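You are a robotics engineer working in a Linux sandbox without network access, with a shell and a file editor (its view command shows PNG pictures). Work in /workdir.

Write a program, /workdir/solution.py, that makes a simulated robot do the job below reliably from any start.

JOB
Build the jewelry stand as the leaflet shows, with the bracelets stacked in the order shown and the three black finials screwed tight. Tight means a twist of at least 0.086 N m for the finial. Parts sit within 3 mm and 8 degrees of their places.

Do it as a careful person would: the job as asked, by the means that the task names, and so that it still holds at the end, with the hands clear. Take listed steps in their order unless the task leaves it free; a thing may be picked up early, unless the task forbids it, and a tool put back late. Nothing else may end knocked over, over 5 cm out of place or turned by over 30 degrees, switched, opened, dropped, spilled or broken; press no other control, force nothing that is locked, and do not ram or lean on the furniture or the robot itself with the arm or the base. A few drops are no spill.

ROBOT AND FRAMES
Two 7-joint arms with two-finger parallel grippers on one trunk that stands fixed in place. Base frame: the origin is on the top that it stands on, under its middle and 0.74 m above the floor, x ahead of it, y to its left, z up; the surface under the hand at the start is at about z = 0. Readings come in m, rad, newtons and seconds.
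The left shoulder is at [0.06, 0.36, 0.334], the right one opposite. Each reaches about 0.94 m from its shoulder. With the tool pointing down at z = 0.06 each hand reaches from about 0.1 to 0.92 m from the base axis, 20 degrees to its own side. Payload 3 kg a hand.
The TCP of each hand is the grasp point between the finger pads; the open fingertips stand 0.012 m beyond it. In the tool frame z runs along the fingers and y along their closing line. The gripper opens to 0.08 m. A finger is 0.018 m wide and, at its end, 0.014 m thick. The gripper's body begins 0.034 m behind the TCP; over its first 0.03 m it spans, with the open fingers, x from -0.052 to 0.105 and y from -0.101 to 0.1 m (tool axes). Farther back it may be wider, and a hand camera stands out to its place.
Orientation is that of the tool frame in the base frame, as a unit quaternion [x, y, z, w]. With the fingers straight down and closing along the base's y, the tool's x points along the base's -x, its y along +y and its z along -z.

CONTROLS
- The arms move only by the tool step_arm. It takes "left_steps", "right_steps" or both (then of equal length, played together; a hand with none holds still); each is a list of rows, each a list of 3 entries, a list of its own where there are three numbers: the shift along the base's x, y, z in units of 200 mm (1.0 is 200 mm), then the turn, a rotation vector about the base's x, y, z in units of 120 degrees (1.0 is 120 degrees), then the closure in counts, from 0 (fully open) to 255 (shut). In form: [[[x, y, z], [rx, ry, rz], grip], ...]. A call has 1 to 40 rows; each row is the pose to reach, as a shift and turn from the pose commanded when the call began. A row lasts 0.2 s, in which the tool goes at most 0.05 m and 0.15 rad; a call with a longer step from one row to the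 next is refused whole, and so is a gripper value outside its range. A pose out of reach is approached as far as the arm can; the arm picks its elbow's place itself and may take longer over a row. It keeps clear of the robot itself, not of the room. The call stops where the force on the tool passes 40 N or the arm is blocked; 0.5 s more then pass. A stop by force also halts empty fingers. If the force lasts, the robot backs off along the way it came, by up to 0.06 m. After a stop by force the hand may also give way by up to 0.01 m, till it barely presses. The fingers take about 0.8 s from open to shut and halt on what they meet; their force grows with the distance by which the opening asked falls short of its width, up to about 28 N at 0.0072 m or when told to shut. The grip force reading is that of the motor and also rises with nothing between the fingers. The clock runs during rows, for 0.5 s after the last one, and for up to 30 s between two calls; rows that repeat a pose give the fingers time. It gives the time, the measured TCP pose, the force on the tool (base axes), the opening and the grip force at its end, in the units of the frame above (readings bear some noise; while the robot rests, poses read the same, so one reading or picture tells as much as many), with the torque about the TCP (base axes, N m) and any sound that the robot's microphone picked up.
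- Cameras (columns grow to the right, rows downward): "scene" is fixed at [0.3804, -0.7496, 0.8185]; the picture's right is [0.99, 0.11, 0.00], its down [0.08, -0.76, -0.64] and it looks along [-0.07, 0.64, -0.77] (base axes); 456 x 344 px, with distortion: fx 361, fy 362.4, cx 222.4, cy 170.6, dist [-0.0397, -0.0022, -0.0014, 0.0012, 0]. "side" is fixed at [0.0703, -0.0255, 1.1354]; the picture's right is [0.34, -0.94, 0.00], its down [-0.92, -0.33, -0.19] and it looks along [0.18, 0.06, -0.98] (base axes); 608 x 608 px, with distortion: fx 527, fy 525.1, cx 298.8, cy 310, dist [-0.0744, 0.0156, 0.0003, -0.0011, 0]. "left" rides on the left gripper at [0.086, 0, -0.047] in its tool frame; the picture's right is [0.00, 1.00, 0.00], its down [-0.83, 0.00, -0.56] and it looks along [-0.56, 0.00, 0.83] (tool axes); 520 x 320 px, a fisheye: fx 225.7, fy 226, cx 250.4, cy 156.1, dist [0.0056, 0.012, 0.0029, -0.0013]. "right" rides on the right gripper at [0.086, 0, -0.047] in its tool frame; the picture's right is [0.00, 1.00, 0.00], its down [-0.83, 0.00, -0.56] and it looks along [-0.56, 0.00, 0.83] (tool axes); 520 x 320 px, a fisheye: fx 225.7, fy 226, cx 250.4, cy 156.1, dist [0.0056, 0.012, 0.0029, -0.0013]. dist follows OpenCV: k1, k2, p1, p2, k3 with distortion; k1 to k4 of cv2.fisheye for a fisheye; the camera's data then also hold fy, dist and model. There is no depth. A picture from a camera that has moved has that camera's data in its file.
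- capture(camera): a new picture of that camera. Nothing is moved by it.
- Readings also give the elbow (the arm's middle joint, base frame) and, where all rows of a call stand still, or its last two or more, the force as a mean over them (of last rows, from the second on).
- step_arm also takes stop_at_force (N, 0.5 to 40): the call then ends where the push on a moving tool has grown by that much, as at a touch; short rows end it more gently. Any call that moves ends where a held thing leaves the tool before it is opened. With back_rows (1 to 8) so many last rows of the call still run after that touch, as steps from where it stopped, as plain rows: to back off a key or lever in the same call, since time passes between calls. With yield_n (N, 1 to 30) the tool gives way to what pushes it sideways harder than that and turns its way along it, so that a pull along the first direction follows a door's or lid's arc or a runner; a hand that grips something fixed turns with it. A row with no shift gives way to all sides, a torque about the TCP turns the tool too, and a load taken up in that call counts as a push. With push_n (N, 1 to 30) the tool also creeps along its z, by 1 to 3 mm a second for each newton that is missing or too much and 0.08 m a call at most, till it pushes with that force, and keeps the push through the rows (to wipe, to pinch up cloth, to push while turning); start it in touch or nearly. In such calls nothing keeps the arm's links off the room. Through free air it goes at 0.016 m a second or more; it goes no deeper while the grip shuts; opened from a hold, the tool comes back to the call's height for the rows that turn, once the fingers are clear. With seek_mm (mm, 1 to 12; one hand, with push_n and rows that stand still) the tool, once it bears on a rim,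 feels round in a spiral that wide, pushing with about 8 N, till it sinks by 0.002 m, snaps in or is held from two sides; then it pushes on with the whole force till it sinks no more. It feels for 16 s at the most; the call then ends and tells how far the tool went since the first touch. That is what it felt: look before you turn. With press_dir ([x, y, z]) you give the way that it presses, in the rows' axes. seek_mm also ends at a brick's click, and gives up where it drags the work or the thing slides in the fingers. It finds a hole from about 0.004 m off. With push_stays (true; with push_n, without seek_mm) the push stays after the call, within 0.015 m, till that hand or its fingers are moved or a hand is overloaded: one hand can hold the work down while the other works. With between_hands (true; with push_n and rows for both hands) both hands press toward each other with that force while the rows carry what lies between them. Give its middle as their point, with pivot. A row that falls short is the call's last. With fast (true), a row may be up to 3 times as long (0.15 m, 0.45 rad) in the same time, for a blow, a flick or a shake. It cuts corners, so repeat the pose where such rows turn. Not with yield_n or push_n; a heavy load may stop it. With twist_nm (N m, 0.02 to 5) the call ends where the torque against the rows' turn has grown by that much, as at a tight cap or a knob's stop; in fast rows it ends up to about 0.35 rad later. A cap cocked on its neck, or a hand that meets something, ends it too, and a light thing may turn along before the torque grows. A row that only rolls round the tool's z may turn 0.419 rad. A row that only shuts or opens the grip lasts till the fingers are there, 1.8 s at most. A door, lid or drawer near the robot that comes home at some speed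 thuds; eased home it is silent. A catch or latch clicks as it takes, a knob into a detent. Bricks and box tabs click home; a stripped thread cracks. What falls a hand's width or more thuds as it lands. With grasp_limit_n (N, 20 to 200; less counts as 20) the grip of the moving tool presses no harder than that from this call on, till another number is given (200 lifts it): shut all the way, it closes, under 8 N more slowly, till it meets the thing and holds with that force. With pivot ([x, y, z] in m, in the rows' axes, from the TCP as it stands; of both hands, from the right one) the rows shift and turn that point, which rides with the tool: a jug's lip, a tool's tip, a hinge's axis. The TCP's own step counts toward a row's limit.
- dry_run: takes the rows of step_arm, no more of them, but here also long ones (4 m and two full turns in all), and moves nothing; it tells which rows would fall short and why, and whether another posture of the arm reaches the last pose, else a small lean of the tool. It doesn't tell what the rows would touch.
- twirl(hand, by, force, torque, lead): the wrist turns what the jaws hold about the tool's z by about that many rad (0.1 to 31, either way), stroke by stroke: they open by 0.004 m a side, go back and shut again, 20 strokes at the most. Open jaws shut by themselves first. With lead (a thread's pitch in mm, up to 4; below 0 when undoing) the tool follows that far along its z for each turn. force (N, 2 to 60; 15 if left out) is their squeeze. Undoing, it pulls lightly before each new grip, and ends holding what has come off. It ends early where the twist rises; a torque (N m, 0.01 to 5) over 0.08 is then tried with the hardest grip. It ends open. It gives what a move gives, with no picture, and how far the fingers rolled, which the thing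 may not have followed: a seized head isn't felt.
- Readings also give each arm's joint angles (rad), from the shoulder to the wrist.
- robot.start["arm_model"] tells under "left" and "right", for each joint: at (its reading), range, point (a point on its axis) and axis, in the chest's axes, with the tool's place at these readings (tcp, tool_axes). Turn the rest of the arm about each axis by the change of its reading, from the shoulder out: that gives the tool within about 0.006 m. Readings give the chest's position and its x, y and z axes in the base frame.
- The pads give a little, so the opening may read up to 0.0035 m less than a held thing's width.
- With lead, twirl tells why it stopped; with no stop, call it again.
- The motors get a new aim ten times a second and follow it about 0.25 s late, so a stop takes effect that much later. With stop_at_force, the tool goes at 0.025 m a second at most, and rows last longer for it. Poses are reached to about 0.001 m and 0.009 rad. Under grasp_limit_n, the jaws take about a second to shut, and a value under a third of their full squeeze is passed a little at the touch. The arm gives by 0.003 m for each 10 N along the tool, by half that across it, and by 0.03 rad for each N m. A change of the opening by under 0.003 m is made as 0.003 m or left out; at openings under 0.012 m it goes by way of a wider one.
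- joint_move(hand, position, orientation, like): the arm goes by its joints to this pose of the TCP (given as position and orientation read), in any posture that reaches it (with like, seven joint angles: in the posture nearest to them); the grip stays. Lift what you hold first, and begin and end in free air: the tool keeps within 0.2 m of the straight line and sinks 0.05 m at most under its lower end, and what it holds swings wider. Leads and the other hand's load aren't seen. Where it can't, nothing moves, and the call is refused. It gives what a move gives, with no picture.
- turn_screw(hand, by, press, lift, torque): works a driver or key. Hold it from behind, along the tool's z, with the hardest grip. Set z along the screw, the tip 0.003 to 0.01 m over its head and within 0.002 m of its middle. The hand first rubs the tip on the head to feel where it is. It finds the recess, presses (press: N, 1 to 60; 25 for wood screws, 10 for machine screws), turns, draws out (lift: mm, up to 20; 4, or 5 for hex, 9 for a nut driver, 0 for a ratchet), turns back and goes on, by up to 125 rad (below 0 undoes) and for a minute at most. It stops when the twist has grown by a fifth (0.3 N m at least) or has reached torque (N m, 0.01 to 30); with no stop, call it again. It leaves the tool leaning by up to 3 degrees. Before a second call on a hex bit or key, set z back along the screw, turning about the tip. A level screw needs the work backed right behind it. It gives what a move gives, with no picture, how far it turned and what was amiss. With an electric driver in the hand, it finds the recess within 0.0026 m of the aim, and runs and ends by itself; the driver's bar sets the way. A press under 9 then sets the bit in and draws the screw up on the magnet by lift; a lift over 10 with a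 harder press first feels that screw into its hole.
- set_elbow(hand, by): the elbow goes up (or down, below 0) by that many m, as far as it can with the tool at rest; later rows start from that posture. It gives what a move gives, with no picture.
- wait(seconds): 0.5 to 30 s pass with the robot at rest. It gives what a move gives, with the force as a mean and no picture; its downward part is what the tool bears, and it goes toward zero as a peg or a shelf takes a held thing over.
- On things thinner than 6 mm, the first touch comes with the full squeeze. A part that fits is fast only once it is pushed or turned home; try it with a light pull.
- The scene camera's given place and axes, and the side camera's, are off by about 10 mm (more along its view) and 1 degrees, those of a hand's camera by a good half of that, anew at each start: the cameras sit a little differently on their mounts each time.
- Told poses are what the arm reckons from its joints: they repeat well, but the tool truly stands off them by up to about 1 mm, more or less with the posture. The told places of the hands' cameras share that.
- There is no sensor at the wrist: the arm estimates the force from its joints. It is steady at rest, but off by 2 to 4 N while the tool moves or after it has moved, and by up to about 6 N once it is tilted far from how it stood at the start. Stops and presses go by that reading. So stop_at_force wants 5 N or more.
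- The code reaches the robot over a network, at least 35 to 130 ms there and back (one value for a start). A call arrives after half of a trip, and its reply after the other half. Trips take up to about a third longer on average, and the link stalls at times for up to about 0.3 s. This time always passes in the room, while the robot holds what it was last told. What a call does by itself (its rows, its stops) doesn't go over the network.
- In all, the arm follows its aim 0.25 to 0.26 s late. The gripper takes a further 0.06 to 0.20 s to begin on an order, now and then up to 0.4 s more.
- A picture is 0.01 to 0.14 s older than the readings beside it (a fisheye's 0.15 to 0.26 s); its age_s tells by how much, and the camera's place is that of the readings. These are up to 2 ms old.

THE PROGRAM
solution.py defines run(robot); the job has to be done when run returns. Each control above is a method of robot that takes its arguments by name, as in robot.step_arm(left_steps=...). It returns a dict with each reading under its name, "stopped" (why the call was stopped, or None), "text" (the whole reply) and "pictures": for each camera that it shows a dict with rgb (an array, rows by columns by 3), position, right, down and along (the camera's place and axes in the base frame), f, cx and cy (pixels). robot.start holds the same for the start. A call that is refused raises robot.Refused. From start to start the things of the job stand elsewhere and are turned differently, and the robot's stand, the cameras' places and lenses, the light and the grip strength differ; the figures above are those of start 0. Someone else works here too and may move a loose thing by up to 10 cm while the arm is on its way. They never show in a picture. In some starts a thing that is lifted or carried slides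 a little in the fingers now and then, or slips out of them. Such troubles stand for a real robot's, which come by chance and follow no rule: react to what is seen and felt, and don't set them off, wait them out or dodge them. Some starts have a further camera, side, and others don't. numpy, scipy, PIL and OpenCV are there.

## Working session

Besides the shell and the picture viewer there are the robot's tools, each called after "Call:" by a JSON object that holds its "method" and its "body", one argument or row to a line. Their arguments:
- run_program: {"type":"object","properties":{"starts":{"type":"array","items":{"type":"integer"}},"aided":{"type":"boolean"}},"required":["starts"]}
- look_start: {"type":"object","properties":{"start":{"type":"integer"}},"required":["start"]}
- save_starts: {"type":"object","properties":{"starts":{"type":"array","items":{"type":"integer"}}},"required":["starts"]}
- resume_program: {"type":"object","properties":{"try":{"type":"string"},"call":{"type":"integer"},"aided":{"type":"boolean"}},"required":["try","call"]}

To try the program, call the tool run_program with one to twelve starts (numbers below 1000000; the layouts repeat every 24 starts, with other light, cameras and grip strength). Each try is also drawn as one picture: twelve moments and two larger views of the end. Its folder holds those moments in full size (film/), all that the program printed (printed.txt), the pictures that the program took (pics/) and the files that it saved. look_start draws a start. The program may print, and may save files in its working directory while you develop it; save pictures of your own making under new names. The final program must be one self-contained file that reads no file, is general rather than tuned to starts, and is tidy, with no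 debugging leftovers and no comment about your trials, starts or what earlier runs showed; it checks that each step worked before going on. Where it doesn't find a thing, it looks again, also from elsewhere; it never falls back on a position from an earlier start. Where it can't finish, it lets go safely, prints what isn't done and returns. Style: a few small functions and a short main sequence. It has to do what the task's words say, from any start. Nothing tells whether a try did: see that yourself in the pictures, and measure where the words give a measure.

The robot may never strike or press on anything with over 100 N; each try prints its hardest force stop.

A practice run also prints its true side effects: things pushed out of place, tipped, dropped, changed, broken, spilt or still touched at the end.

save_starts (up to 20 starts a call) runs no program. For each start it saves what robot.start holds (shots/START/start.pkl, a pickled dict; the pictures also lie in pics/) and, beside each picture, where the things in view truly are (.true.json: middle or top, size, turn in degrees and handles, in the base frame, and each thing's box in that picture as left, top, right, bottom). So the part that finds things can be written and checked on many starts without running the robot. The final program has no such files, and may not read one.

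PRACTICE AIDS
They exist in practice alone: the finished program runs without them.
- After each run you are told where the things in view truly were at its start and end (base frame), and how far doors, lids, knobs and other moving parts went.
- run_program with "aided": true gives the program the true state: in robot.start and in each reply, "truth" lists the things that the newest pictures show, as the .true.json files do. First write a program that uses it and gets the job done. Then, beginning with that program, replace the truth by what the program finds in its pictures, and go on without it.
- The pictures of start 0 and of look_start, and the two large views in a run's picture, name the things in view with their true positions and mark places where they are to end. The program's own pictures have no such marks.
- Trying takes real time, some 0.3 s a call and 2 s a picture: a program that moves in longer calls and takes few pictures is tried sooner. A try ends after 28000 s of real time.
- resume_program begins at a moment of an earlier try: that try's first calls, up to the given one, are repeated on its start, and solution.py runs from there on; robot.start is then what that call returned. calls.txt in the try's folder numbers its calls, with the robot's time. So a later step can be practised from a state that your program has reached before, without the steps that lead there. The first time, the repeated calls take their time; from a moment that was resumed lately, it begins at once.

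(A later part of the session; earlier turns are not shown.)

View /workdir/v/a.png

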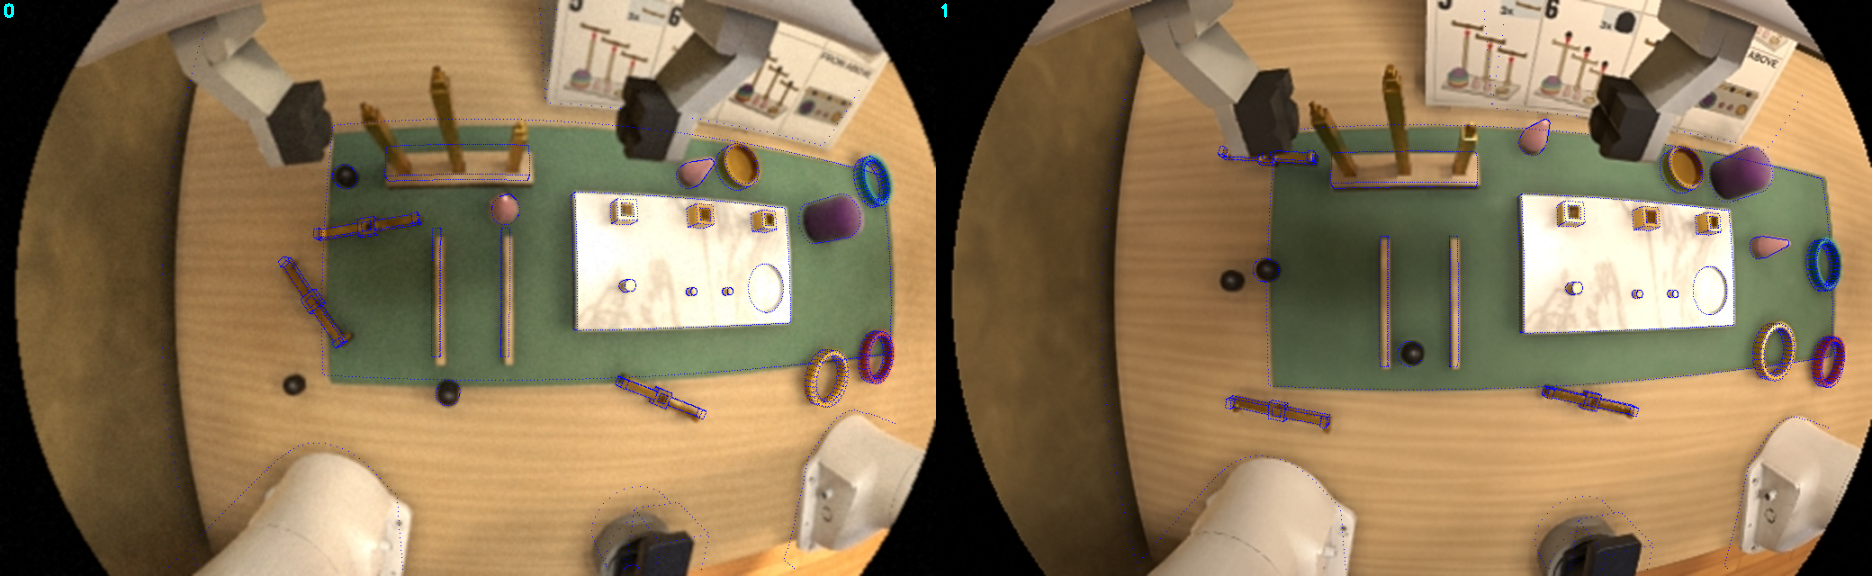

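View /workdir/v/b.png

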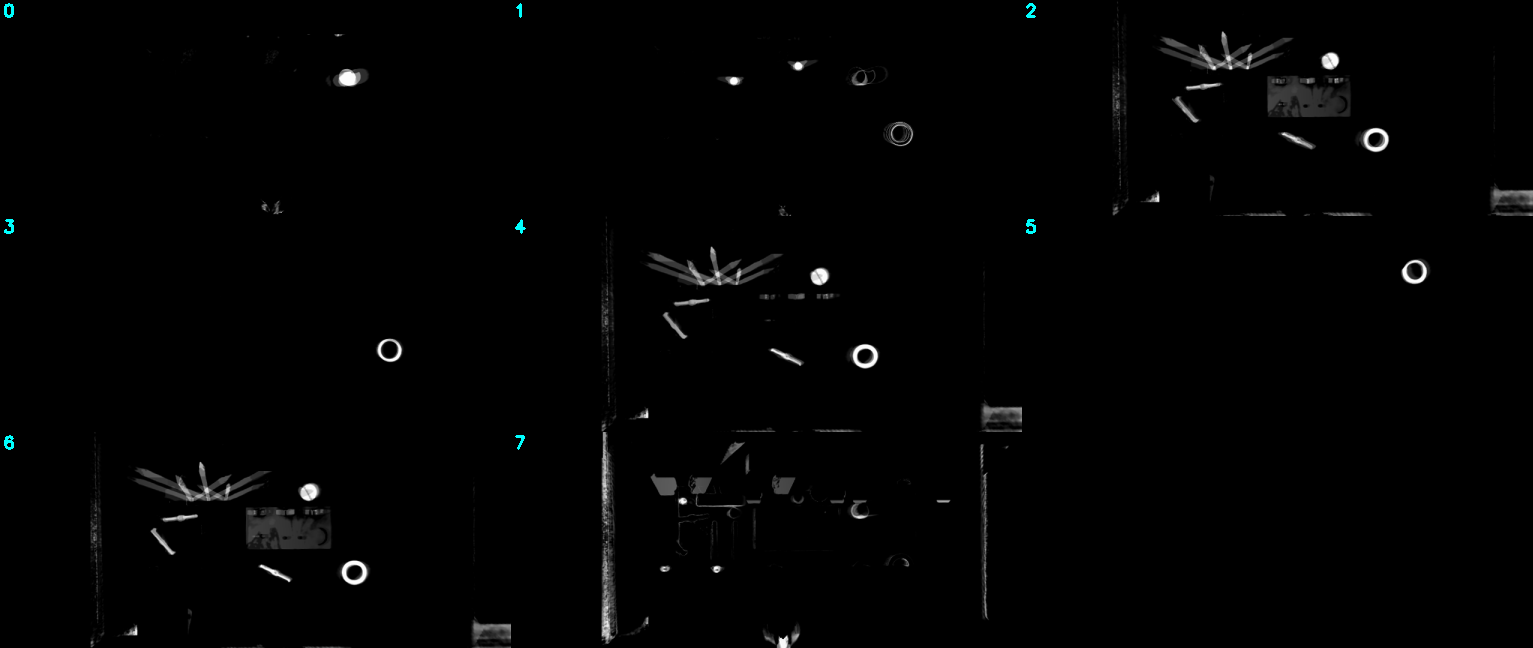

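```bash
cd /workdir && ls && cat src/00_head.py src/10_shapes.py
```

```text
cam.py
explib.py
fitbase.py
fitbase2.py
fithand.py
fitparts.py
mont.py
off.py
pics
runs
shots
solution.py
src
start0
t.py
tab.py
tab.txt
tab2.py
v
vis0.py
xbase.npy
xleft.npy
"""Builds the jewelry stand as its leaflet shows, guided by the two hand cameras."""
from dataclasses import dataclass, field
from itertools import product

import cv2
import numpy as np
from scipy.spatial import ConvexHull, cKDTree
from scipy.spatial.transform import Rotation

MM, DEG = 0.001, np.pi / 180
X, Y, Z = np.eye(3)


class Trouble(Exception):
    """A step did not work out."""


# ------------------------------------------------------------------ poses (4 x 4 matrices)

def shift(*xyz):
    pose = np.eye(4)
    pose[:3, 3] = np.ravel(xyz)
    return pose


def turn(rotvec):
    pose = np.eye(4)
    pose[:3, :3] = cv2.Rodrigues(np.asarray(rotvec, float))[0]
    return pose


def inv(pose):
    return np.linalg.inv(pose)


def place(pose):
    return pose[..., :3, 3]


def carried(pose, points):
    return points @ pose[:3, :3].T + pose[:3, 3]


def turn_between(a, b):
    return Rotation.from_matrix(b[:3, :3] @ a[:3, :3].T).as_rotvec()


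def nudged(pose, step):
    """The pose shifted by step[:3] and turned about its own origin by step[3:]."""
    out = turn(step[3:]) @ pose
    out[:3, 3] = place(pose) + step[:3]
    return out


def step_between(a, b):
    return np.r_[place(b) - place(a), turn_between(a, b)]


def norm(v):
    return np.linalg.norm(v, axis=-1)


def unit(v):
    return v / (norm(v)[..., None] + 1e-12)


def heading(pose):
    return np.arctan2(pose[1, 0], pose[0, 0])


def lean(pose):
    return np.arccos(np.clip(pose[2, 2], -1, 1))


def downward(yaw, pitch=0.0):
    """The tool pointing down; a positive pitch lowers its camera's side."""
    return turn(yaw * Z) @ turn((np.pi + pitch) * Y)


# ------------------------------------------------------------------ shapes (drawn in mm)

class Solid:
    """A convex piece: its faces, points along its edges and points on its skin."""

    def __init__(self, corners, step):
        corners = np.asarray(corners, float) * MM
        hull = ConvexHull(corners)
        normals, edges, skin = hull.equations[:, :3], [], []
        for face, triangle in enumerate(hull.simplices):
            for k, neighbour in enumerate(hull.neighbors[face]):
                if neighbour > face and normals[face] @ normals[neighbour] < 0.99999:
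                    a, b = corners[np.delete(triangle, k)]
                    count = max(1, int(norm(b - a) / step))
                    edges += [[a + (b - a) * (i + 0.5) / count, unit(b - a), normals[face], normals[neighbour]]
                              for i in range(count)]
            count = int(norm(np.ptp(corners[triangle], axis=0)) / (2 * step)) + 1
            mix = [(i, j, count - i - j) for i in range(count + 1) for j in range(count + 1 - i)]
            skin.append(np.array(mix) / count @ corners[triangle])
        skin = np.concatenate([corners] + skin)
        self.skin = skin[np.unique((skin / (1.5 * step)).round(), axis=0, return_index=True)[1]]
        self.faces = hull.equations[np.unique(hull.equations.round(6), axis=0, return_index=True)[1]]
        self.edges, self.middle = np.array(edges), corners.mean(0)
        self.radius = norm(corners - self.middle).max()

    def hides(self, eye, points, beyond=1.0):
        """Which rays from the eye, drawn out by the factor beyond, pass through the piece."""
        hit = norm(np.cross(unit(points - eye), self.middle - eye)) < self.radius
        slopes = (points[hit] - eye) @ self.faces[:, :3].T + 1e-12
        meets = -(self.faces[:, :3] @ eye + self.faces[:, 3] + 0.1 * MM) / slopes
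        hit[hit] = (np.where(slopes < 0, meets, 0).max(1)
                    < np.where(slopes > 0, meets, beyond).min(1, initial=beyond))
        return hit


class Shape:
    """Convex pieces of one colour, and the rims of holes in them."""

    def __init__(self, colour, pieces, rims=(), step=1.5):
        self.colour = colour
        self.solids = [Solid(piece, step * MM) for piece in pieces]
        self.edges = np.concatenate([s.edges for s in self.solids + [Solid(r, step * MM) for r in rims]])
        self.skin = np.concatenate([s.skin for s in self.solids])
        self.middle = (self.skin.min(0) + self.skin.max(0)) / 2
        self.radius = norm(self.skin - self.middle).max()

    def hides(self, eye, points, beyond=1.0):
        hit = norm(np.cross(unit(points - eye), self.middle - eye)) < self.radius
        if hit.any():
            hit[hit] = np.any([s.hides(eye, points[hit], beyond) for s in self.solids], axis=0)
        return hit

    def edges_seen(self, eye, outline_only):
        """Points on the edges that show from the eye, with the directions along and out of them."""
        points, along, left, right = self.edges.transpose(1, 0, 2)
        facing = [((eye - points) * normal).sum(1) > 0 for normal in (left, right)]
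        crease = facing[0] & facing[1] & ((left * right).sum(1) < 0.5)
        shown = (facing[0] != facing[1]) | (crease & (not outline_only))
        points, along = points[shown], along[shown]
        out = unit(np.cross(along, points - eye))
        out *= np.where((out * (left + right)[shown]).sum(1) < 0, -1, 1)[:, None]
        hidden = self.hides(eye, points + 0.5 * MM * out, 9.0) if outline_only else self.hides(eye, points)
        return points[~hidden], along[~hidden], out[~hidden]


def block(length, width, low, high, x=0, y=0):
    return list(product((x - length / 2, x + length / 2), (y - width / 2, y + width / 2), (low, high)))


def lathed(profile, x=0, y=0, angles=np.arange(32) * np.pi / 16):
    return [(x + r * np.cos(a), y + r * np.sin(a), z) for r, z in profile for a in angles]


def square_rim(width, z, x=0, y=0):
    return block(width, width, z, z + 0.02, x, y)


def round_rim(radius, z, x=0, y=0):
    return lathed([(radius, z), (radius, z + 0.02)], x, y)


def bracelet_shape(colour):
    section = [(31, 0), (38.2, 0), (38.2, 16), (31, 16)]
    return Shape(colour, [lathed(section, angles=np.array([k, k + 1]) * np.pi / 16) for k in range(32)], step=3)


def post_shape(length):
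    return Shape("brass", [block(12, 12, 0, length - 19), block(8, 8, length - 19, length - 9.5),
                           lathed([(2.6, length - 9.5), (2.6, length)], angles=np.arange(12) * np.pi / 6)])


MAT_TOP, MARBLE_TOP = 6, 18
SOCKETS = {"tall": (-90, 48), "medium": (0, 48), "short": (90, 48)}
POST_LENGTHS = {"tall": 209, "medium": 169, "short": 129}
COLUMN_PEG, CONE_PEGS, RECESS = (-88, -26), [(-12, -32), (36, -32)], (98, -28)
BRACELET_ORDER = ["red", "yellow", "teal"]
HOLDER_SLOTS = [(85, 200), (85, 255), (85, 310)]

SLAB = Shape("marble", [block(276, 140, 0, MARBLE_TOP)], step=4)
FITTINGS = ([block(21, 21, MARBLE_TOP, 40, *at) for at in SOCKETS.values()]
            + [lathed([(6, MARBLE_TOP), (6, 34.5)], *COLUMN_PEG)]
            + [lathed([(4, MARBLE_TOP), (4, 28)], *at) for at in CONE_PEGS])
BASE = Shape("marble", [block(276, 140, 0, MARBLE_TOP)] + FITTINGS, step=2.5,
             rims=[square_rim(13, 40, *at) for at in SOCKETS.values()] + [round_rim(28.3, MARBLE_TOP, *RECESS)])
COLUMN = Shape("purple", [lathed([(27, 0), (27, 61), (25.3, 66), (21.5, 70), (15, 72)])], step=3)
CONE = Shape("pink", [lathed([(14, 0), (14, 14), (3.8, 56), (2, 58)])])
CUP = Shape("brass", [lathed([(27, 0), (27, 18)])], [round_rim(23.2, 18)], step=2.5)
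BRACELETS = {colour: bracelet_shape(colour) for colour in BRACELET_ORDER}
POSTS = {size: post_shape(length) for size, length in POST_LENGTHS.items()}
BAR = Shape("brass", [block(18, 18, 0, 10)] + [block(47, 9.4, 0, 10, x) for x in (-32.5, 32.5)]
            + [block(6, 9.4, 10, 18, x) for x in (-53, 53)], [square_rim(9.4, 10)])
FINIAL = Shape("black", [lathed([(11.9, 0), (11.9, 13.5), (10, 18.5), (6.8, 21.5), (3.5, 23)])])

# The work place, drawn from the middle of the mat: post holder, two rails, leaflet and side wall.
MAT = Shape("mat", [block(280, 800, 0, MAT_TOP)], step=4)
RACKS = Shape("wood", [block(33, 148, MAT_TOP, 24.5, 85, 255)]
              + [block(130, 8, MAT_TOP, 14, -50, y) for y in (205, 275)], step=2)
SCREENS = Shape("paper", [[(x, y, z) for x, z in ((166, 0), (314, 265), (330, 0)) for y in (-264, 158)],
                          block(1000, 10, 0, 900, -100, 650)], step=12)

# The robot's fixed parts: the feet of its arms and the camera mast between them.
FEET = Shape("robot", [lathed([(74, 0), (74, 30), (58, 140), (58, 260)], 60, y)
                       + block(170, 170, 0, 30, -10, y) for y in (-360, 360)]
             + [lathed([(50, 0), (50, 60)], 30), block(130, 50, 60, 130, 20),
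                block(60, 60, 130, 131, 0) + block(60, 60, 900, 901, -250)], step=6)
FINGER = Shape("robot", [block(21, 17, -7, 13.5, 0, 7), block(21, 12, -8, -7, 0, 10) + block(24, 25, -36, -20, 0, 15)])
PALM = Shape("robot", [block(50, 210, -35, -33) + block(66, 210, -100, -60)], step=10)


@dataclass(eq=False)
class Body:
    shape: Shape
    pose: np.ndarray

    @property
    def middle(self):
        return carried(self.pose, self.shape.middle)

    @property
    def skin(self):
        return carried(self.pose, self.shape.skin)

    def hides(self, eye, points):
        back = inv(self.pose)
        return self.shape.hides(carried(back, eye), carried(back, points))
```

```bash
cd /workdir && cat src/20_vision.py src/30_kin.py && cat off.py t.py mont.py solution.py
```

```text
# ------------------------------------------------------------------ pictures

def ramp(value, none, full):
    return np.clip((value - none) / (full - none), 0, 1)


class View:
    """A picture of a hand's camera, with the pose of the tool that took it."""

    def __init__(self, arm, picture, tool, opening):
        self.arm, self.picture, self.tool, self.opening = arm, picture, tool, opening
        self.light = cv2.GaussianBlur((np.float32(picture["rgb"]) / 255) ** 2.2, (0, 0), 0.6)
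        self.maps = {}

    @property
    def eye(self):
        return self.tool @ self.arm.mount

    def pixels(self, points):
        lens, local = self.picture, carried(inv(self.eye), points)
        angle = np.arctan2(norm(local[:, :2]), local[:, 2])
        spread = angle * np.polyval([*lens["dist"][::-1], 1], np.minimum(angle, 1.5) ** 2)
        return unit(local[:, :2]) * spread[:, None] * [lens["f"], lens["fy"]] + [lens["cx"], lens["cy"]]

    def sees(self, points, others=()):
        """Which points lie in the picture with neither the hand nor another body in front."""
        lens, pixels = self.picture, self.pixels(points)
        shown = (((pixels > 3) & (pixels < np.subtract(self.light.shape[1::-1], 4))).all(1)
                 & (norm(pixels - [lens["cx"], lens["cy"]]) < 1.06 * lens["f"]))
        hand = [Body(FINGER, self.tool @ turn(side * Z) @ shift(0, self.opening / 2, 0)) for side in (0, np.pi)]
        for body in [*hand, Body(PALM, self.tool), *others]:
            shown[shown] = ~body.hides(place(self.eye), points[shown])
        return shown

    def likeness(self, colour):
        """How well each pixel agrees with a material's colour, from 0 to 1."""
        if colour not in self.maps:
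            r, g, b = np.log(255 * self.light ** (1 / 2.2) + 8).transpose(2, 0, 1)
            red, yellow = r - g, g - b
            mat = (red < -0.03) & (red > -0.3) & (yellow > 0.15) & (g > 4.3)
            if mat.sum() > 2000:
                red, yellow = red - np.median(red[mat]) - 0.13, yellow - np.median(yellow[mat]) + 0.30
            bright = np.maximum(r, g)
            lit = ramp(bright - np.percentile(bright, 70), -1.0, -0.5)
            gold = ramp(yellow, 0.48, 0.75) * ramp(red, -0.08, 0.02) * ramp(red, 0.95, 0.75)
            self.maps[colour] = np.float32({
                "mat": ramp(red, 0.1, -0.05) * ramp(red, -0.45, -0.3) * ramp(yellow, 0.12, 0.2),
                "marble": ramp(red, -0.08, -0.02) * ramp(red, 0.26, 0.19) * ramp(yellow, 0.32, 0.23) * lit,
                "brass": np.maximum(gold, 0.5 * ramp(g, 5.45, 5.55)),
                "yellow": gold,
                "red": ramp(red, 0.45, 0.8) * ramp(yellow, -0.15, 0) * ramp(red - yellow, 0.1, 0.3),
                "teal": ramp(red, -0.22, -0.5),
                "pink": ramp(red - yellow, 0, 0.15) * ramp(red, 0.15, 0.27) * ramp(red, 0.75, 0.6)
                * ramp(yellow, -0.15, -0.05),
                "purple": ramp(red - yellow, 0, 0.25) * ramp(yellow + 0.25 * lit, 0.25, 0.1),
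                "black": ramp(bright - np.percentile(bright, 70), -0.65, -1.0) * ramp(red, -0.06, 0.02)
                * ramp(red, 0.45, 0.3) * ramp(yellow, 0.55, 0.4) * ramp(yellow, -0.15, -0.05),
            }[colour])
        return self.maps[colour]


def sampled(image, pixels):
    pixels = np.float32(pixels)
    return cv2.remap(image, pixels[..., 0], pixels[..., 1], cv2.INTER_CUBIC)


def edge_matches(body, view, reach, by_colour, others):
    """Points on the body's edges, how far out (px) the picture has each edge, and how clearly."""
    points, along, out = body.shape.edges_seen(carried(inv(body.pose), place(view.eye)), by_colour)
    points, along, out = carried(body.pose, points), along @ body.pose[:3, :3].T, out @ body.pose[:3, :3].T
    shown = view.sees(points, others)
    if not shown.any():
        return np.zeros((0, 3)), np.zeros((0, 3)), np.zeros(0), np.zeros(0)
    points, along, out = points[shown], along[shown], out[shown]
    pixels = view.pixels(points)
    rates = np.stack([(view.pixels(points + 1e-5 * axis) - pixels) / 1e-5 for axis in (X, Y, Z)], axis=2)
    tangent = unit(np.einsum("nij,nj->ni", rates, along))
    normal = tangent[:, ::-1] * [1, -1]
    normal *= np.where(np.einsum("ni,nij,nj->n", normal, rates, out) < 0, -1, 1)[:, None]

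    offsets = np.arange(-reach - 2, reach + 2.1, 0.5)
    image = view.likeness(body.shape.colour) if by_colour else view.light
    profile = sum(sampled(image, (pixels + k * tangent)[:, None] + offsets[:, None] * normal[:, None])
                  for k in (-1, 0, 1)) / 3
    if by_colour:
        strength, offsets = (profile[:, :-4] - profile[:, 4:]) / 0.3, offsets[2:-2]
    else:
        level = np.sqrt(profile.mean((1, 2)) + 0.003)[:, None]
        strength, offsets = norm(profile[:, 2:] - profile[:, :-2]) / level / 0.05, offsets[1:-1]
    before, at, after = strength[:, :-2], strength[:, 1:-1], strength[:, 2:]
    peaks = np.sqrt(at.clip(0)) * (at >= before) * (at >= after) * np.exp(-0.7 * (offsets[1:-1] / reach) ** 2)
    best = np.arange(len(points)), peaks.argmax(1)
    between = (before[best] - after[best]) / (before[best] - 2 * at[best] + after[best] - 1e-9)
    return (points, np.einsum("ni,nij->nj", normal, rates), offsets[1:-1][best[1]] + 0.25 * between.clip(-1, 1),
            ramp(at[best], 0.25, 1) * (peaks[best] > 0))


def refine(body, views, doubt, by_colour=(), by_edges=(3, 2, 2, 1.5), others=(), mount=False):
    """Move the body, and if asked the camera on its mount, till its edges lie on those in the views.

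    doubt is how far the pose may be off: mm along and degrees about the base's axes. The other
    figures are the search widths (px) of the rounds. Gives the share of edges that were found.
    """
    first, arm, found = body.pose, views[0].arm, 0.0
    others = [other for other in others if other is not body]
    stiffness = np.diag(np.r_[np.multiply(doubt, [MM] * 3 + [DEG] * 3), [0.02 if mount else 1e-7] * 6] ** -2.0)
    for colour, reach in [(True, r) for r in by_colour] + [(False, r) for r in by_edges]:
        rows, gaps, clarity = [], [], []
        for view in views:
            points, rate, gap, clear = edge_matches(body, view, reach, colour, others)
            axes = view.tool[:3, :3]
            rows.append(np.c_[rate, np.cross(points - place(body.pose), rate),
                              -rate @ axes, -np.cross(points - place(view.eye), rate) @ axes])
            gaps, clarity = np.r_[gaps, gap], np.r_[clarity, clear]
        if len(gaps) < 12:
            return 0.0
        rows, step = np.concatenate(rows), np.zeros(12)
        pull = stiffness @ np.r_[step_between(body.pose, first), np.zeros(6)]
        for scale in np.geomspace(1, 0.22, 7) * reach:
            weights = 0.5 * clarity / (1 + ((gaps - rows @ step) / scale) ** 2) / max(1, reach / 2) ** 2
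            step = np.linalg.solve((rows.T * weights) @ rows + stiffness, (rows.T * weights) @ gaps + pull)
        body.pose = nudged(body.pose, step[:6])
        if mount:
            arm.mount = nudged(arm.mount, step[6:])
        found = np.mean(clarity * np.exp(-0.5 * ((gaps - rows @ step) / 0.7) ** 2))
    return found


CELL = 2 * MM
FLOOR = np.mgrid[-0.06:0.66:CELL, -0.8:0.9:CELL].transpose(1, 2, 0)


def floor_map(views, colour, height, others):
    """The likeness of a colour over a level plane, as the views that see each spot agree on it."""
    points = np.c_[FLOOR.reshape(-1, 2), np.full(FLOOR.size // 2, height)].reshape(*FLOOR.shape[:2], 3)
    total, weight = 0, 0.02
    for view in views:
        coarse = points[::2, ::2].reshape(-1, 3)
        trust = view.sees(coarse, others) * unit(place(view.eye) - coarse)[:, 2] ** 2
        trust = cv2.resize(trust.reshape(points[::2, ::2].shape[:2]), FLOOR.shape[1::-1])
        pixels = view.pixels(points.reshape(-1, 3)).reshape(FLOOR.shape)
        total, weight = total + trust * sampled(view.likeness(colour), pixels), weight + trust
    return np.float32(total / weight)


def footprint_matches(floor, shape, rest, yaws, count):
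    """The best places for a shape that rests so, at any of the yaws: (score, pose), best first."""
    half, scores = int(shape.radius / CELL) + 9, []
    for yaw in yaws:
        mask = np.zeros((2 * half + 1,) * 2, np.uint8)
        for solid in shape.solids:
            cells = carried(turn(yaw * Z) @ rest, solid.skin - shape.middle)[:, 1::-1] / CELL + half
            cv2.fillConvexPoly(mask, cv2.convexHull(np.int32(cells.round())), 1)
        apart = cv2.distanceTransform(1 - mask, cv2.DIST_L2, 3)
        border = (apart > 2) & (apart < 7)
        scores.append(cv2.filter2D(floor, -1, np.float32(mask / mask.sum() - border / border.sum()),
                                   borderType=cv2.BORDER_CONSTANT))
    best, which, matches = np.max(scores, axis=0), np.argmax(scores, axis=0), []
    height = -carried(rest, shape.skin - shape.middle)[:, 2].min()
    for _ in range(count):
        cell = np.unravel_index(best.argmax(), best.shape)
        pose = shift(*FLOOR[cell], height) @ turn(yaws[which[cell]] * Z) @ rest @ shift(-shape.middle)
        matches.append((best[cell], pose))
        taken = np.zeros(best.shape, np.uint8)
        cells = (carried(pose, shape.skin)[:, :2] - FLOOR[0, 0]) / CELL
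        cv2.fillConvexPoly(taken, cv2.convexHull(np.int32(cells[:, ::-1].round())), 1)
        best[cv2.dilate(taken, np.ones((9, 9))) > 0] = -1
    return matches


# ------------------------------------------------------------------ the arm's joints

UPPER_ARM, FOREARM = np.array([0.0825, 0, 0.316]), np.array([-0.0825, 0, 0.384])
WRIST_OFFSET, TOOL_LENGTH = 0.088, 0.207


def spins(axis, angles):
    cross = np.cross(np.eye(3), axis)
    angles = np.asarray(angles)[:, None, None]
    return np.eye(3) + np.sin(angles) * cross + (1 - np.cos(angles)) * (cross @ cross)


class Linkage:
    """Forward and inverse kinematics of one arm, for many postures at once."""

    def __init__(self, model, chest):
        self.shoulder = np.add(model["point"][0], chest)
        self.low, self.high = np.transpose(model["range"])
        self.mirror = np.sign(model["axis"][0][2])
        self.signs = np.where(np.arange(7) % 2, 1, self.mirror)

    def frames(self, postures):
        """Each joint's axes and origin, and the tool's pose."""
        angles, axes = np.atleast_2d(postures) * self.signs, [np.eye(3)]
        for i in range(7):
            axes.append(axes[-1] @ spins(Y if i % 2 else Z, angles[:, i]))
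        elbow = self.shoulder + axes[3] @ UPPER_ARM
        wrist = elbow + axes[4] @ FOREARM
        flange = wrist - WRIST_OFFSET * axes[6][..., 0]
        tools = np.tile(np.eye(4), (len(angles), 1, 1))
        tools[:, :3, :3], tools[:, :3, 3] = axes[7], flange + TOOL_LENGTH * axes[7][..., 2]
        return axes[1:], [self.shoulder + 0 * elbow] * 3 + [elbow, wrist, wrist, flange], tools

    def slack(self, postures):
        """The least distance of any joint from its limit."""
        return np.minimum(postures - self.low, self.high - postures).min(-1)

    def postures(self, tool):
        """Postures within the joints' ranges that put the tool at this pose."""
        q7 = np.tile(np.linspace(self.low[6], self.high[6], 130) * self.mirror, 2)
        r6 = tool[:3, :3] @ spins(Z, -q7)
        reach = place(tool) - TOOL_LENGTH * tool[:3, 2] + WRIST_OFFSET * r6[..., 0] - self.shoulder
        a, b = norm(UPPER_ARM), norm(FOREARM)
        x, y, z = np.einsum("nij,ni->jn", r6, reach)
        with np.errstate(invalid="ignore"):
            q4 = (np.arccos((norm(reach) ** 2 - a * a - b * b) / (2 * a * b))
                  + np.arccos(UPPER_ARM @ FOREARM / (a * b)))
            seen = spins(Y, -q4) @ UPPER_ARM + FOREARM
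            q6 = np.repeat([1, -1], 130) * np.arccos(seen[:, 2] / np.hypot(x, z)) - np.arctan2(x, z)
        q5 = np.arctan2(0, seen[:, 0]) - np.arctan2(y, np.cos(q6) * x + np.sin(q6) * z)
        r3 = r6 @ spins(Y, -q6) @ spins(Z, -q5) @ spins(Y, -q4)
        q = np.c_[np.arctan2(r3[:, 1, 2], r3[:, 0, 2]), np.arccos(np.clip(r3[:, 2, 2], -1, 1)),
                  np.arctan2(r3[:, 2, 1], -r3[:, 2, 0]), q4, q5, q6, q7]
        q = np.r_[q, q * [1, -1, 1, 1, 1, 1, 1] + [np.pi, 0, np.pi, 0, 0, 0, 0]] * self.signs
        q = self.low + (q - self.low) % (2 * np.pi)
        return q[self.slack(q) > 0]

    def followed(self, posture, tool, count=6):
        """The postures passed while the tool goes straight to a pose with the least joint motion."""
        passed = [posture]
        for left in [*range(count, 0, -1), 1]:
            axes, origins, now = self.frames(passed[-1])
            about = np.array([axes[i][0, :, 1 if i % 2 else 2] for i in range(7)]) * self.signs[:, None]
            jacobian = np.c_[np.cross(about, place(now) - np.concatenate(origins)), about].T
            step = np.linalg.solve(jacobian @ jacobian.T + 1e-5 * np.eye(6), step_between(now[0], tool) / left)
            passed.append(passed[-1] + jacobian.T @ step)
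        return np.array(passed)


import glob,pickle,time,sys
exec(''.join(open(f).read() for f in sorted(glob.glob('/workdir/src/[0-8]*.py'))))
from mont import mont
np.set_printoptions(precision=1,suppress=True,linewidth=170)
class A:
    def __init__(s,n): s.name=n; s.mount=np.array([[0,-.827,-.5622,.0858],[1,0,0,0],[0,-.5622,.827,-.0472],[0,0,0,1]])
def oldviews(run,arms):
    V=[]
    for p in pickle.load(open(f'/workdir/runs/{run}/shots.pkl','rb')):
        h=p['cam']
        if h not in arms: continue
        T=shift(p['read'][h+'_position']); T[:3,:3]=Rotation.from_quat(p['read'][h+'_orientation']).as_matrix()
        V.append(View(arms[h],p,T,p['read'][h+'_gripper_width']))
    return V
def overlay(v,bodies,k=2,crop=None,size=380):
    im=cv2.resize(np.uint8(v.picture['rgb']),None,fx=k,fy=k,interpolation=cv2.INTER_CUBIC)
    for b in bodies:
        P=carried(b.pose,b.shape.edges_seen(carried(inv(b.pose),place(v.eye)),False)[0]); P=P[v.sees(P)]
        for u in ((v.pixels(P)+.5)*k-.5).round().astype(int): im[u[1],u[0]]=(0,0,255) if k<3 else (0,255,255)
    if crop is not None:
        uv=v.pixels(crop.skin).clip([0,0],[520,320]); c=(uv.min(0)+uv.max(0))*k/2; r=int((np.ptp(uv,axis=0).max()/2+10)*k)
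        im=cv2.resize(cv2.getRectSubPix(im,(2*r,2*r),tuple(map(float,c))),(size,size),interpolation=cv2.INTER_AREA)
    return im
from off import *
L=[];M=[]
for s in (24,25,27,30,32,34):
    arms={h:A(h) for h in('left','right')}; V=oldviews(f'005_start{s}',arms); T=V[0].picture['reply']['truth']; t0=time.time()
    sc,p=footprint_matches(floor_map(V,'mat',.006,[]),MAT,np.eye(4),np.arange(-20,21,4)*DEG,1)[0]; mat=Body(MAT,p)
    f=refine(mat,V,[30,30,.1,.01,.01,5],(12,8,5,3),()); oth=[Body(SCREENS,mat.pose),Body(FEET,np.eye(4))]
    print(s,'mat %.2f %.2f'%(sc,f),place(mat.pose)*1000,end=' ')
    ms=footprint_matches(floor_map(V,'marble',.024,oth),SLAB,np.eye(4),np.arange(0,180,5)*DEG,2); slab=Body(SLAB,shift(0,0,.006)@ms[0][1])
    refine(slab,V,[30,30,.1,.01,.01,5],(10,6,4),())
    br=floor_map(V,'yellow',.04,[]); opts=[slab.pose,slab.pose@turn(np.pi*Z)]
    e=[sampled(br,((carried(o,np.array(FITTINGS[:3]).reshape(-1,3)*MM)[:,:2]-FLOOR[0,0])/CELL)[None,:,::-1]).mean() for o in opts]
    print('base %.2f %.2f'%(ms[0][0],ms[1][0]),np.array(e)*100)
    for h in arms:
        W=[v for v in V if v.arm.name==h]; b=Body(SLAB,opts[np.argmax(e)])
        refine(b,W,[1,1,.1,.01,.01,.5],(10,6,4),(),mount=True); b.shape=BASE
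        f=refine(b,W,[1,1,.1,.01,.01,.5],(),(4,3,2,2),mount=True); print('   ',h,'%.2f'%f,place(arms[h].mount)*1000,(b.middle-T[0]['centre'])*1000,end='')
    print(); B=[b,mat,Body(RACKS,mat.pose)]+oth; F=[]
    for sh,n,h,yaws in[(COLUMN,1,.04,[0]),(CONE,2,.022,[0]),(CUP,1,.02,[0])]+[(BRACELETS[c],1,.016,[0]) for c in BRACELETS]+[(BAR,3,.012,np.arange(0,180,7.5)*DEG),(FINIAL,3,.015,[0])]:
        fl=floor_map(V,sh.colour,h,oth); ms=footprint_matches(fl,sh,np.eye(4),yaws,n+1); print(sh.colour,' '.join('%.2f'%m[0] for m in ms),end='; '); B+=[Body(sh,shift(0,0,.006)@m[1]) for m in ms[:n]]; F.append(fl)
    print('%.1fs'%(time.time()-t0))
    if s==24: M=[np.repeat(np.uint8(f.clip(0,1)*255)[...,None],3,2) for f in F]
    L.append(overlay(V[3],B))
mont(L[:2],'v/a.png',2,.9,rot=True); mont(M,'v/b.png',3,.6,rot=True)
import sys,pickle,numpy as np,cv2
from PIL import Image
def mont(ims,out,cols=3,scale=1,labels=None,rot=False):
    L=[]
    for i,im in enumerate(ims):
        im=np.asarray(im,np.uint8)
        if rot: im=im[::-1,::-1]
        im=cv2.resize(im,None,fx=scale,fy=scale,interpolation=cv2.INTER_CUBIC if scale>=1 else cv2.INTER_AREA)
        cv2.putText(im,str(labels[i] if labels else i),(3,16),0,0.55,(0,255,255),2); L.append(im)
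    h=max(a.shape[0] for a in L); w=max(a.shape[1] for a in L)
    W=np.zeros((h*((len(L)+cols-1)//cols),w*cols,3),np.uint8)
    for i,a in enumerate(L): W[h*(i//cols):h*(i//cols)+a.shape[0],w*(i%cols):w*(i%cols)+a.shape[1]]=a
    Image.fromarray(W).save(out)
import numpy as np, pickle, time
from scipy.spatial.transform import Rotation as Rot
DOWN=np.diag([-1.,1,-1])
def Rz(a): return Rot.from_euler('z',a,degrees=True).as_matrix()
def Ry(a): return Rot.from_euler('y',a,degrees=True).as_matrix()
def Rx(a): return Rot.from_euler('x',a,degrees=True).as_matrix()
CAM=np.array([0.086,0,-0.047]); AL=np.array([-0.562,0,0.827])
def tool(yaw,pitch=0,roll=0): return Rz(yaw)@DOWN@Ry(pitch)@Rx(roll)
def aim(P,dist,R): return np.array(P)-R@(CAM+AL*dist),R
class Bot:
    def __init__(s,robot):
        s.r=robot; s.last=robot.start; s.grip={'left':0,'right':0}; s.shots=[]
    def pose(s,h): return np.array(s.last[h+'_position']),Rot.from_quat(s.last[h+'_orientation']).as_matrix()
    def go(s,h,p=None,R=None,grip=None,v=0.045,**kw):
        p0,R0=s.pose(h)
        p=p0 if p is None else np.array(p,float); R=R0 if R is None else R
        if grip is not None: s.grip[h]=grip
        rv=Rot.from_matrix(R@R0.T).as_rotvec()
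        n=int(max(1,np.ceil(np.linalg.norm(p-p0)/v),np.ceil(np.linalg.norm(rv)/0.14)))
        rows=[[list((p-p0)*(i/n)/0.2),list(rv*(i/n)/np.radians(120)),s.grip[h]] for i in range(1,n+1)]
        t=time.time()
        s.last=s.r.step_arm(**{h+'_steps':rows},**kw)
        p1,R1=s.pose(h)
        print(h,'go',p.round(4),'err mm',((p1-p)*1000).round(1),np.degrees(Rot.from_matrix(R1@R.T).as_rotvec()).round(2),s.last['stopped'],'F',s.last[h+'_ft_force'],'w',s.last[h+'_gripper_width'],'q',s.last[h+'_joint angles'],'%.1fs'%(time.time()-t),list(s.last.get('pictures',{})))
        return s.last
    def shot(s,cam,tag=''):
        r=s.r.capture(camera=cam); p=dict(r['pictures'][cam]); p['cam']=cam; p['tag']=tag
        p['read']={k:v for k,v in s.last.items() if k not in('pictures','text','arm_model')}
        p['reply']={k:v for k,v in r.items() if k!='pictures'}
        s.shots.append(p); return p
    def save(s): pickle.dump(s.shots,open('shots.pkl','wb'))
def run(robot):
    b=Bot(robot)
    for h in('left','right'):
        p,R=b.pose(h); b.go(h,[p[0]-0.02,p[1],0.38])
    b.go('left',[0.36,0.46,0.33],tool(0,34)); b.shot('left')
    for y in(-0.08,-0.36):
        b.go('right',[0.36,y,0.33],tool(0,34)); b.shot('right')
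    b.go('left',[0.36,0.18,0.33],tool(0,34)); b.shot('left')
    b.save(); print(' '*3000)
```

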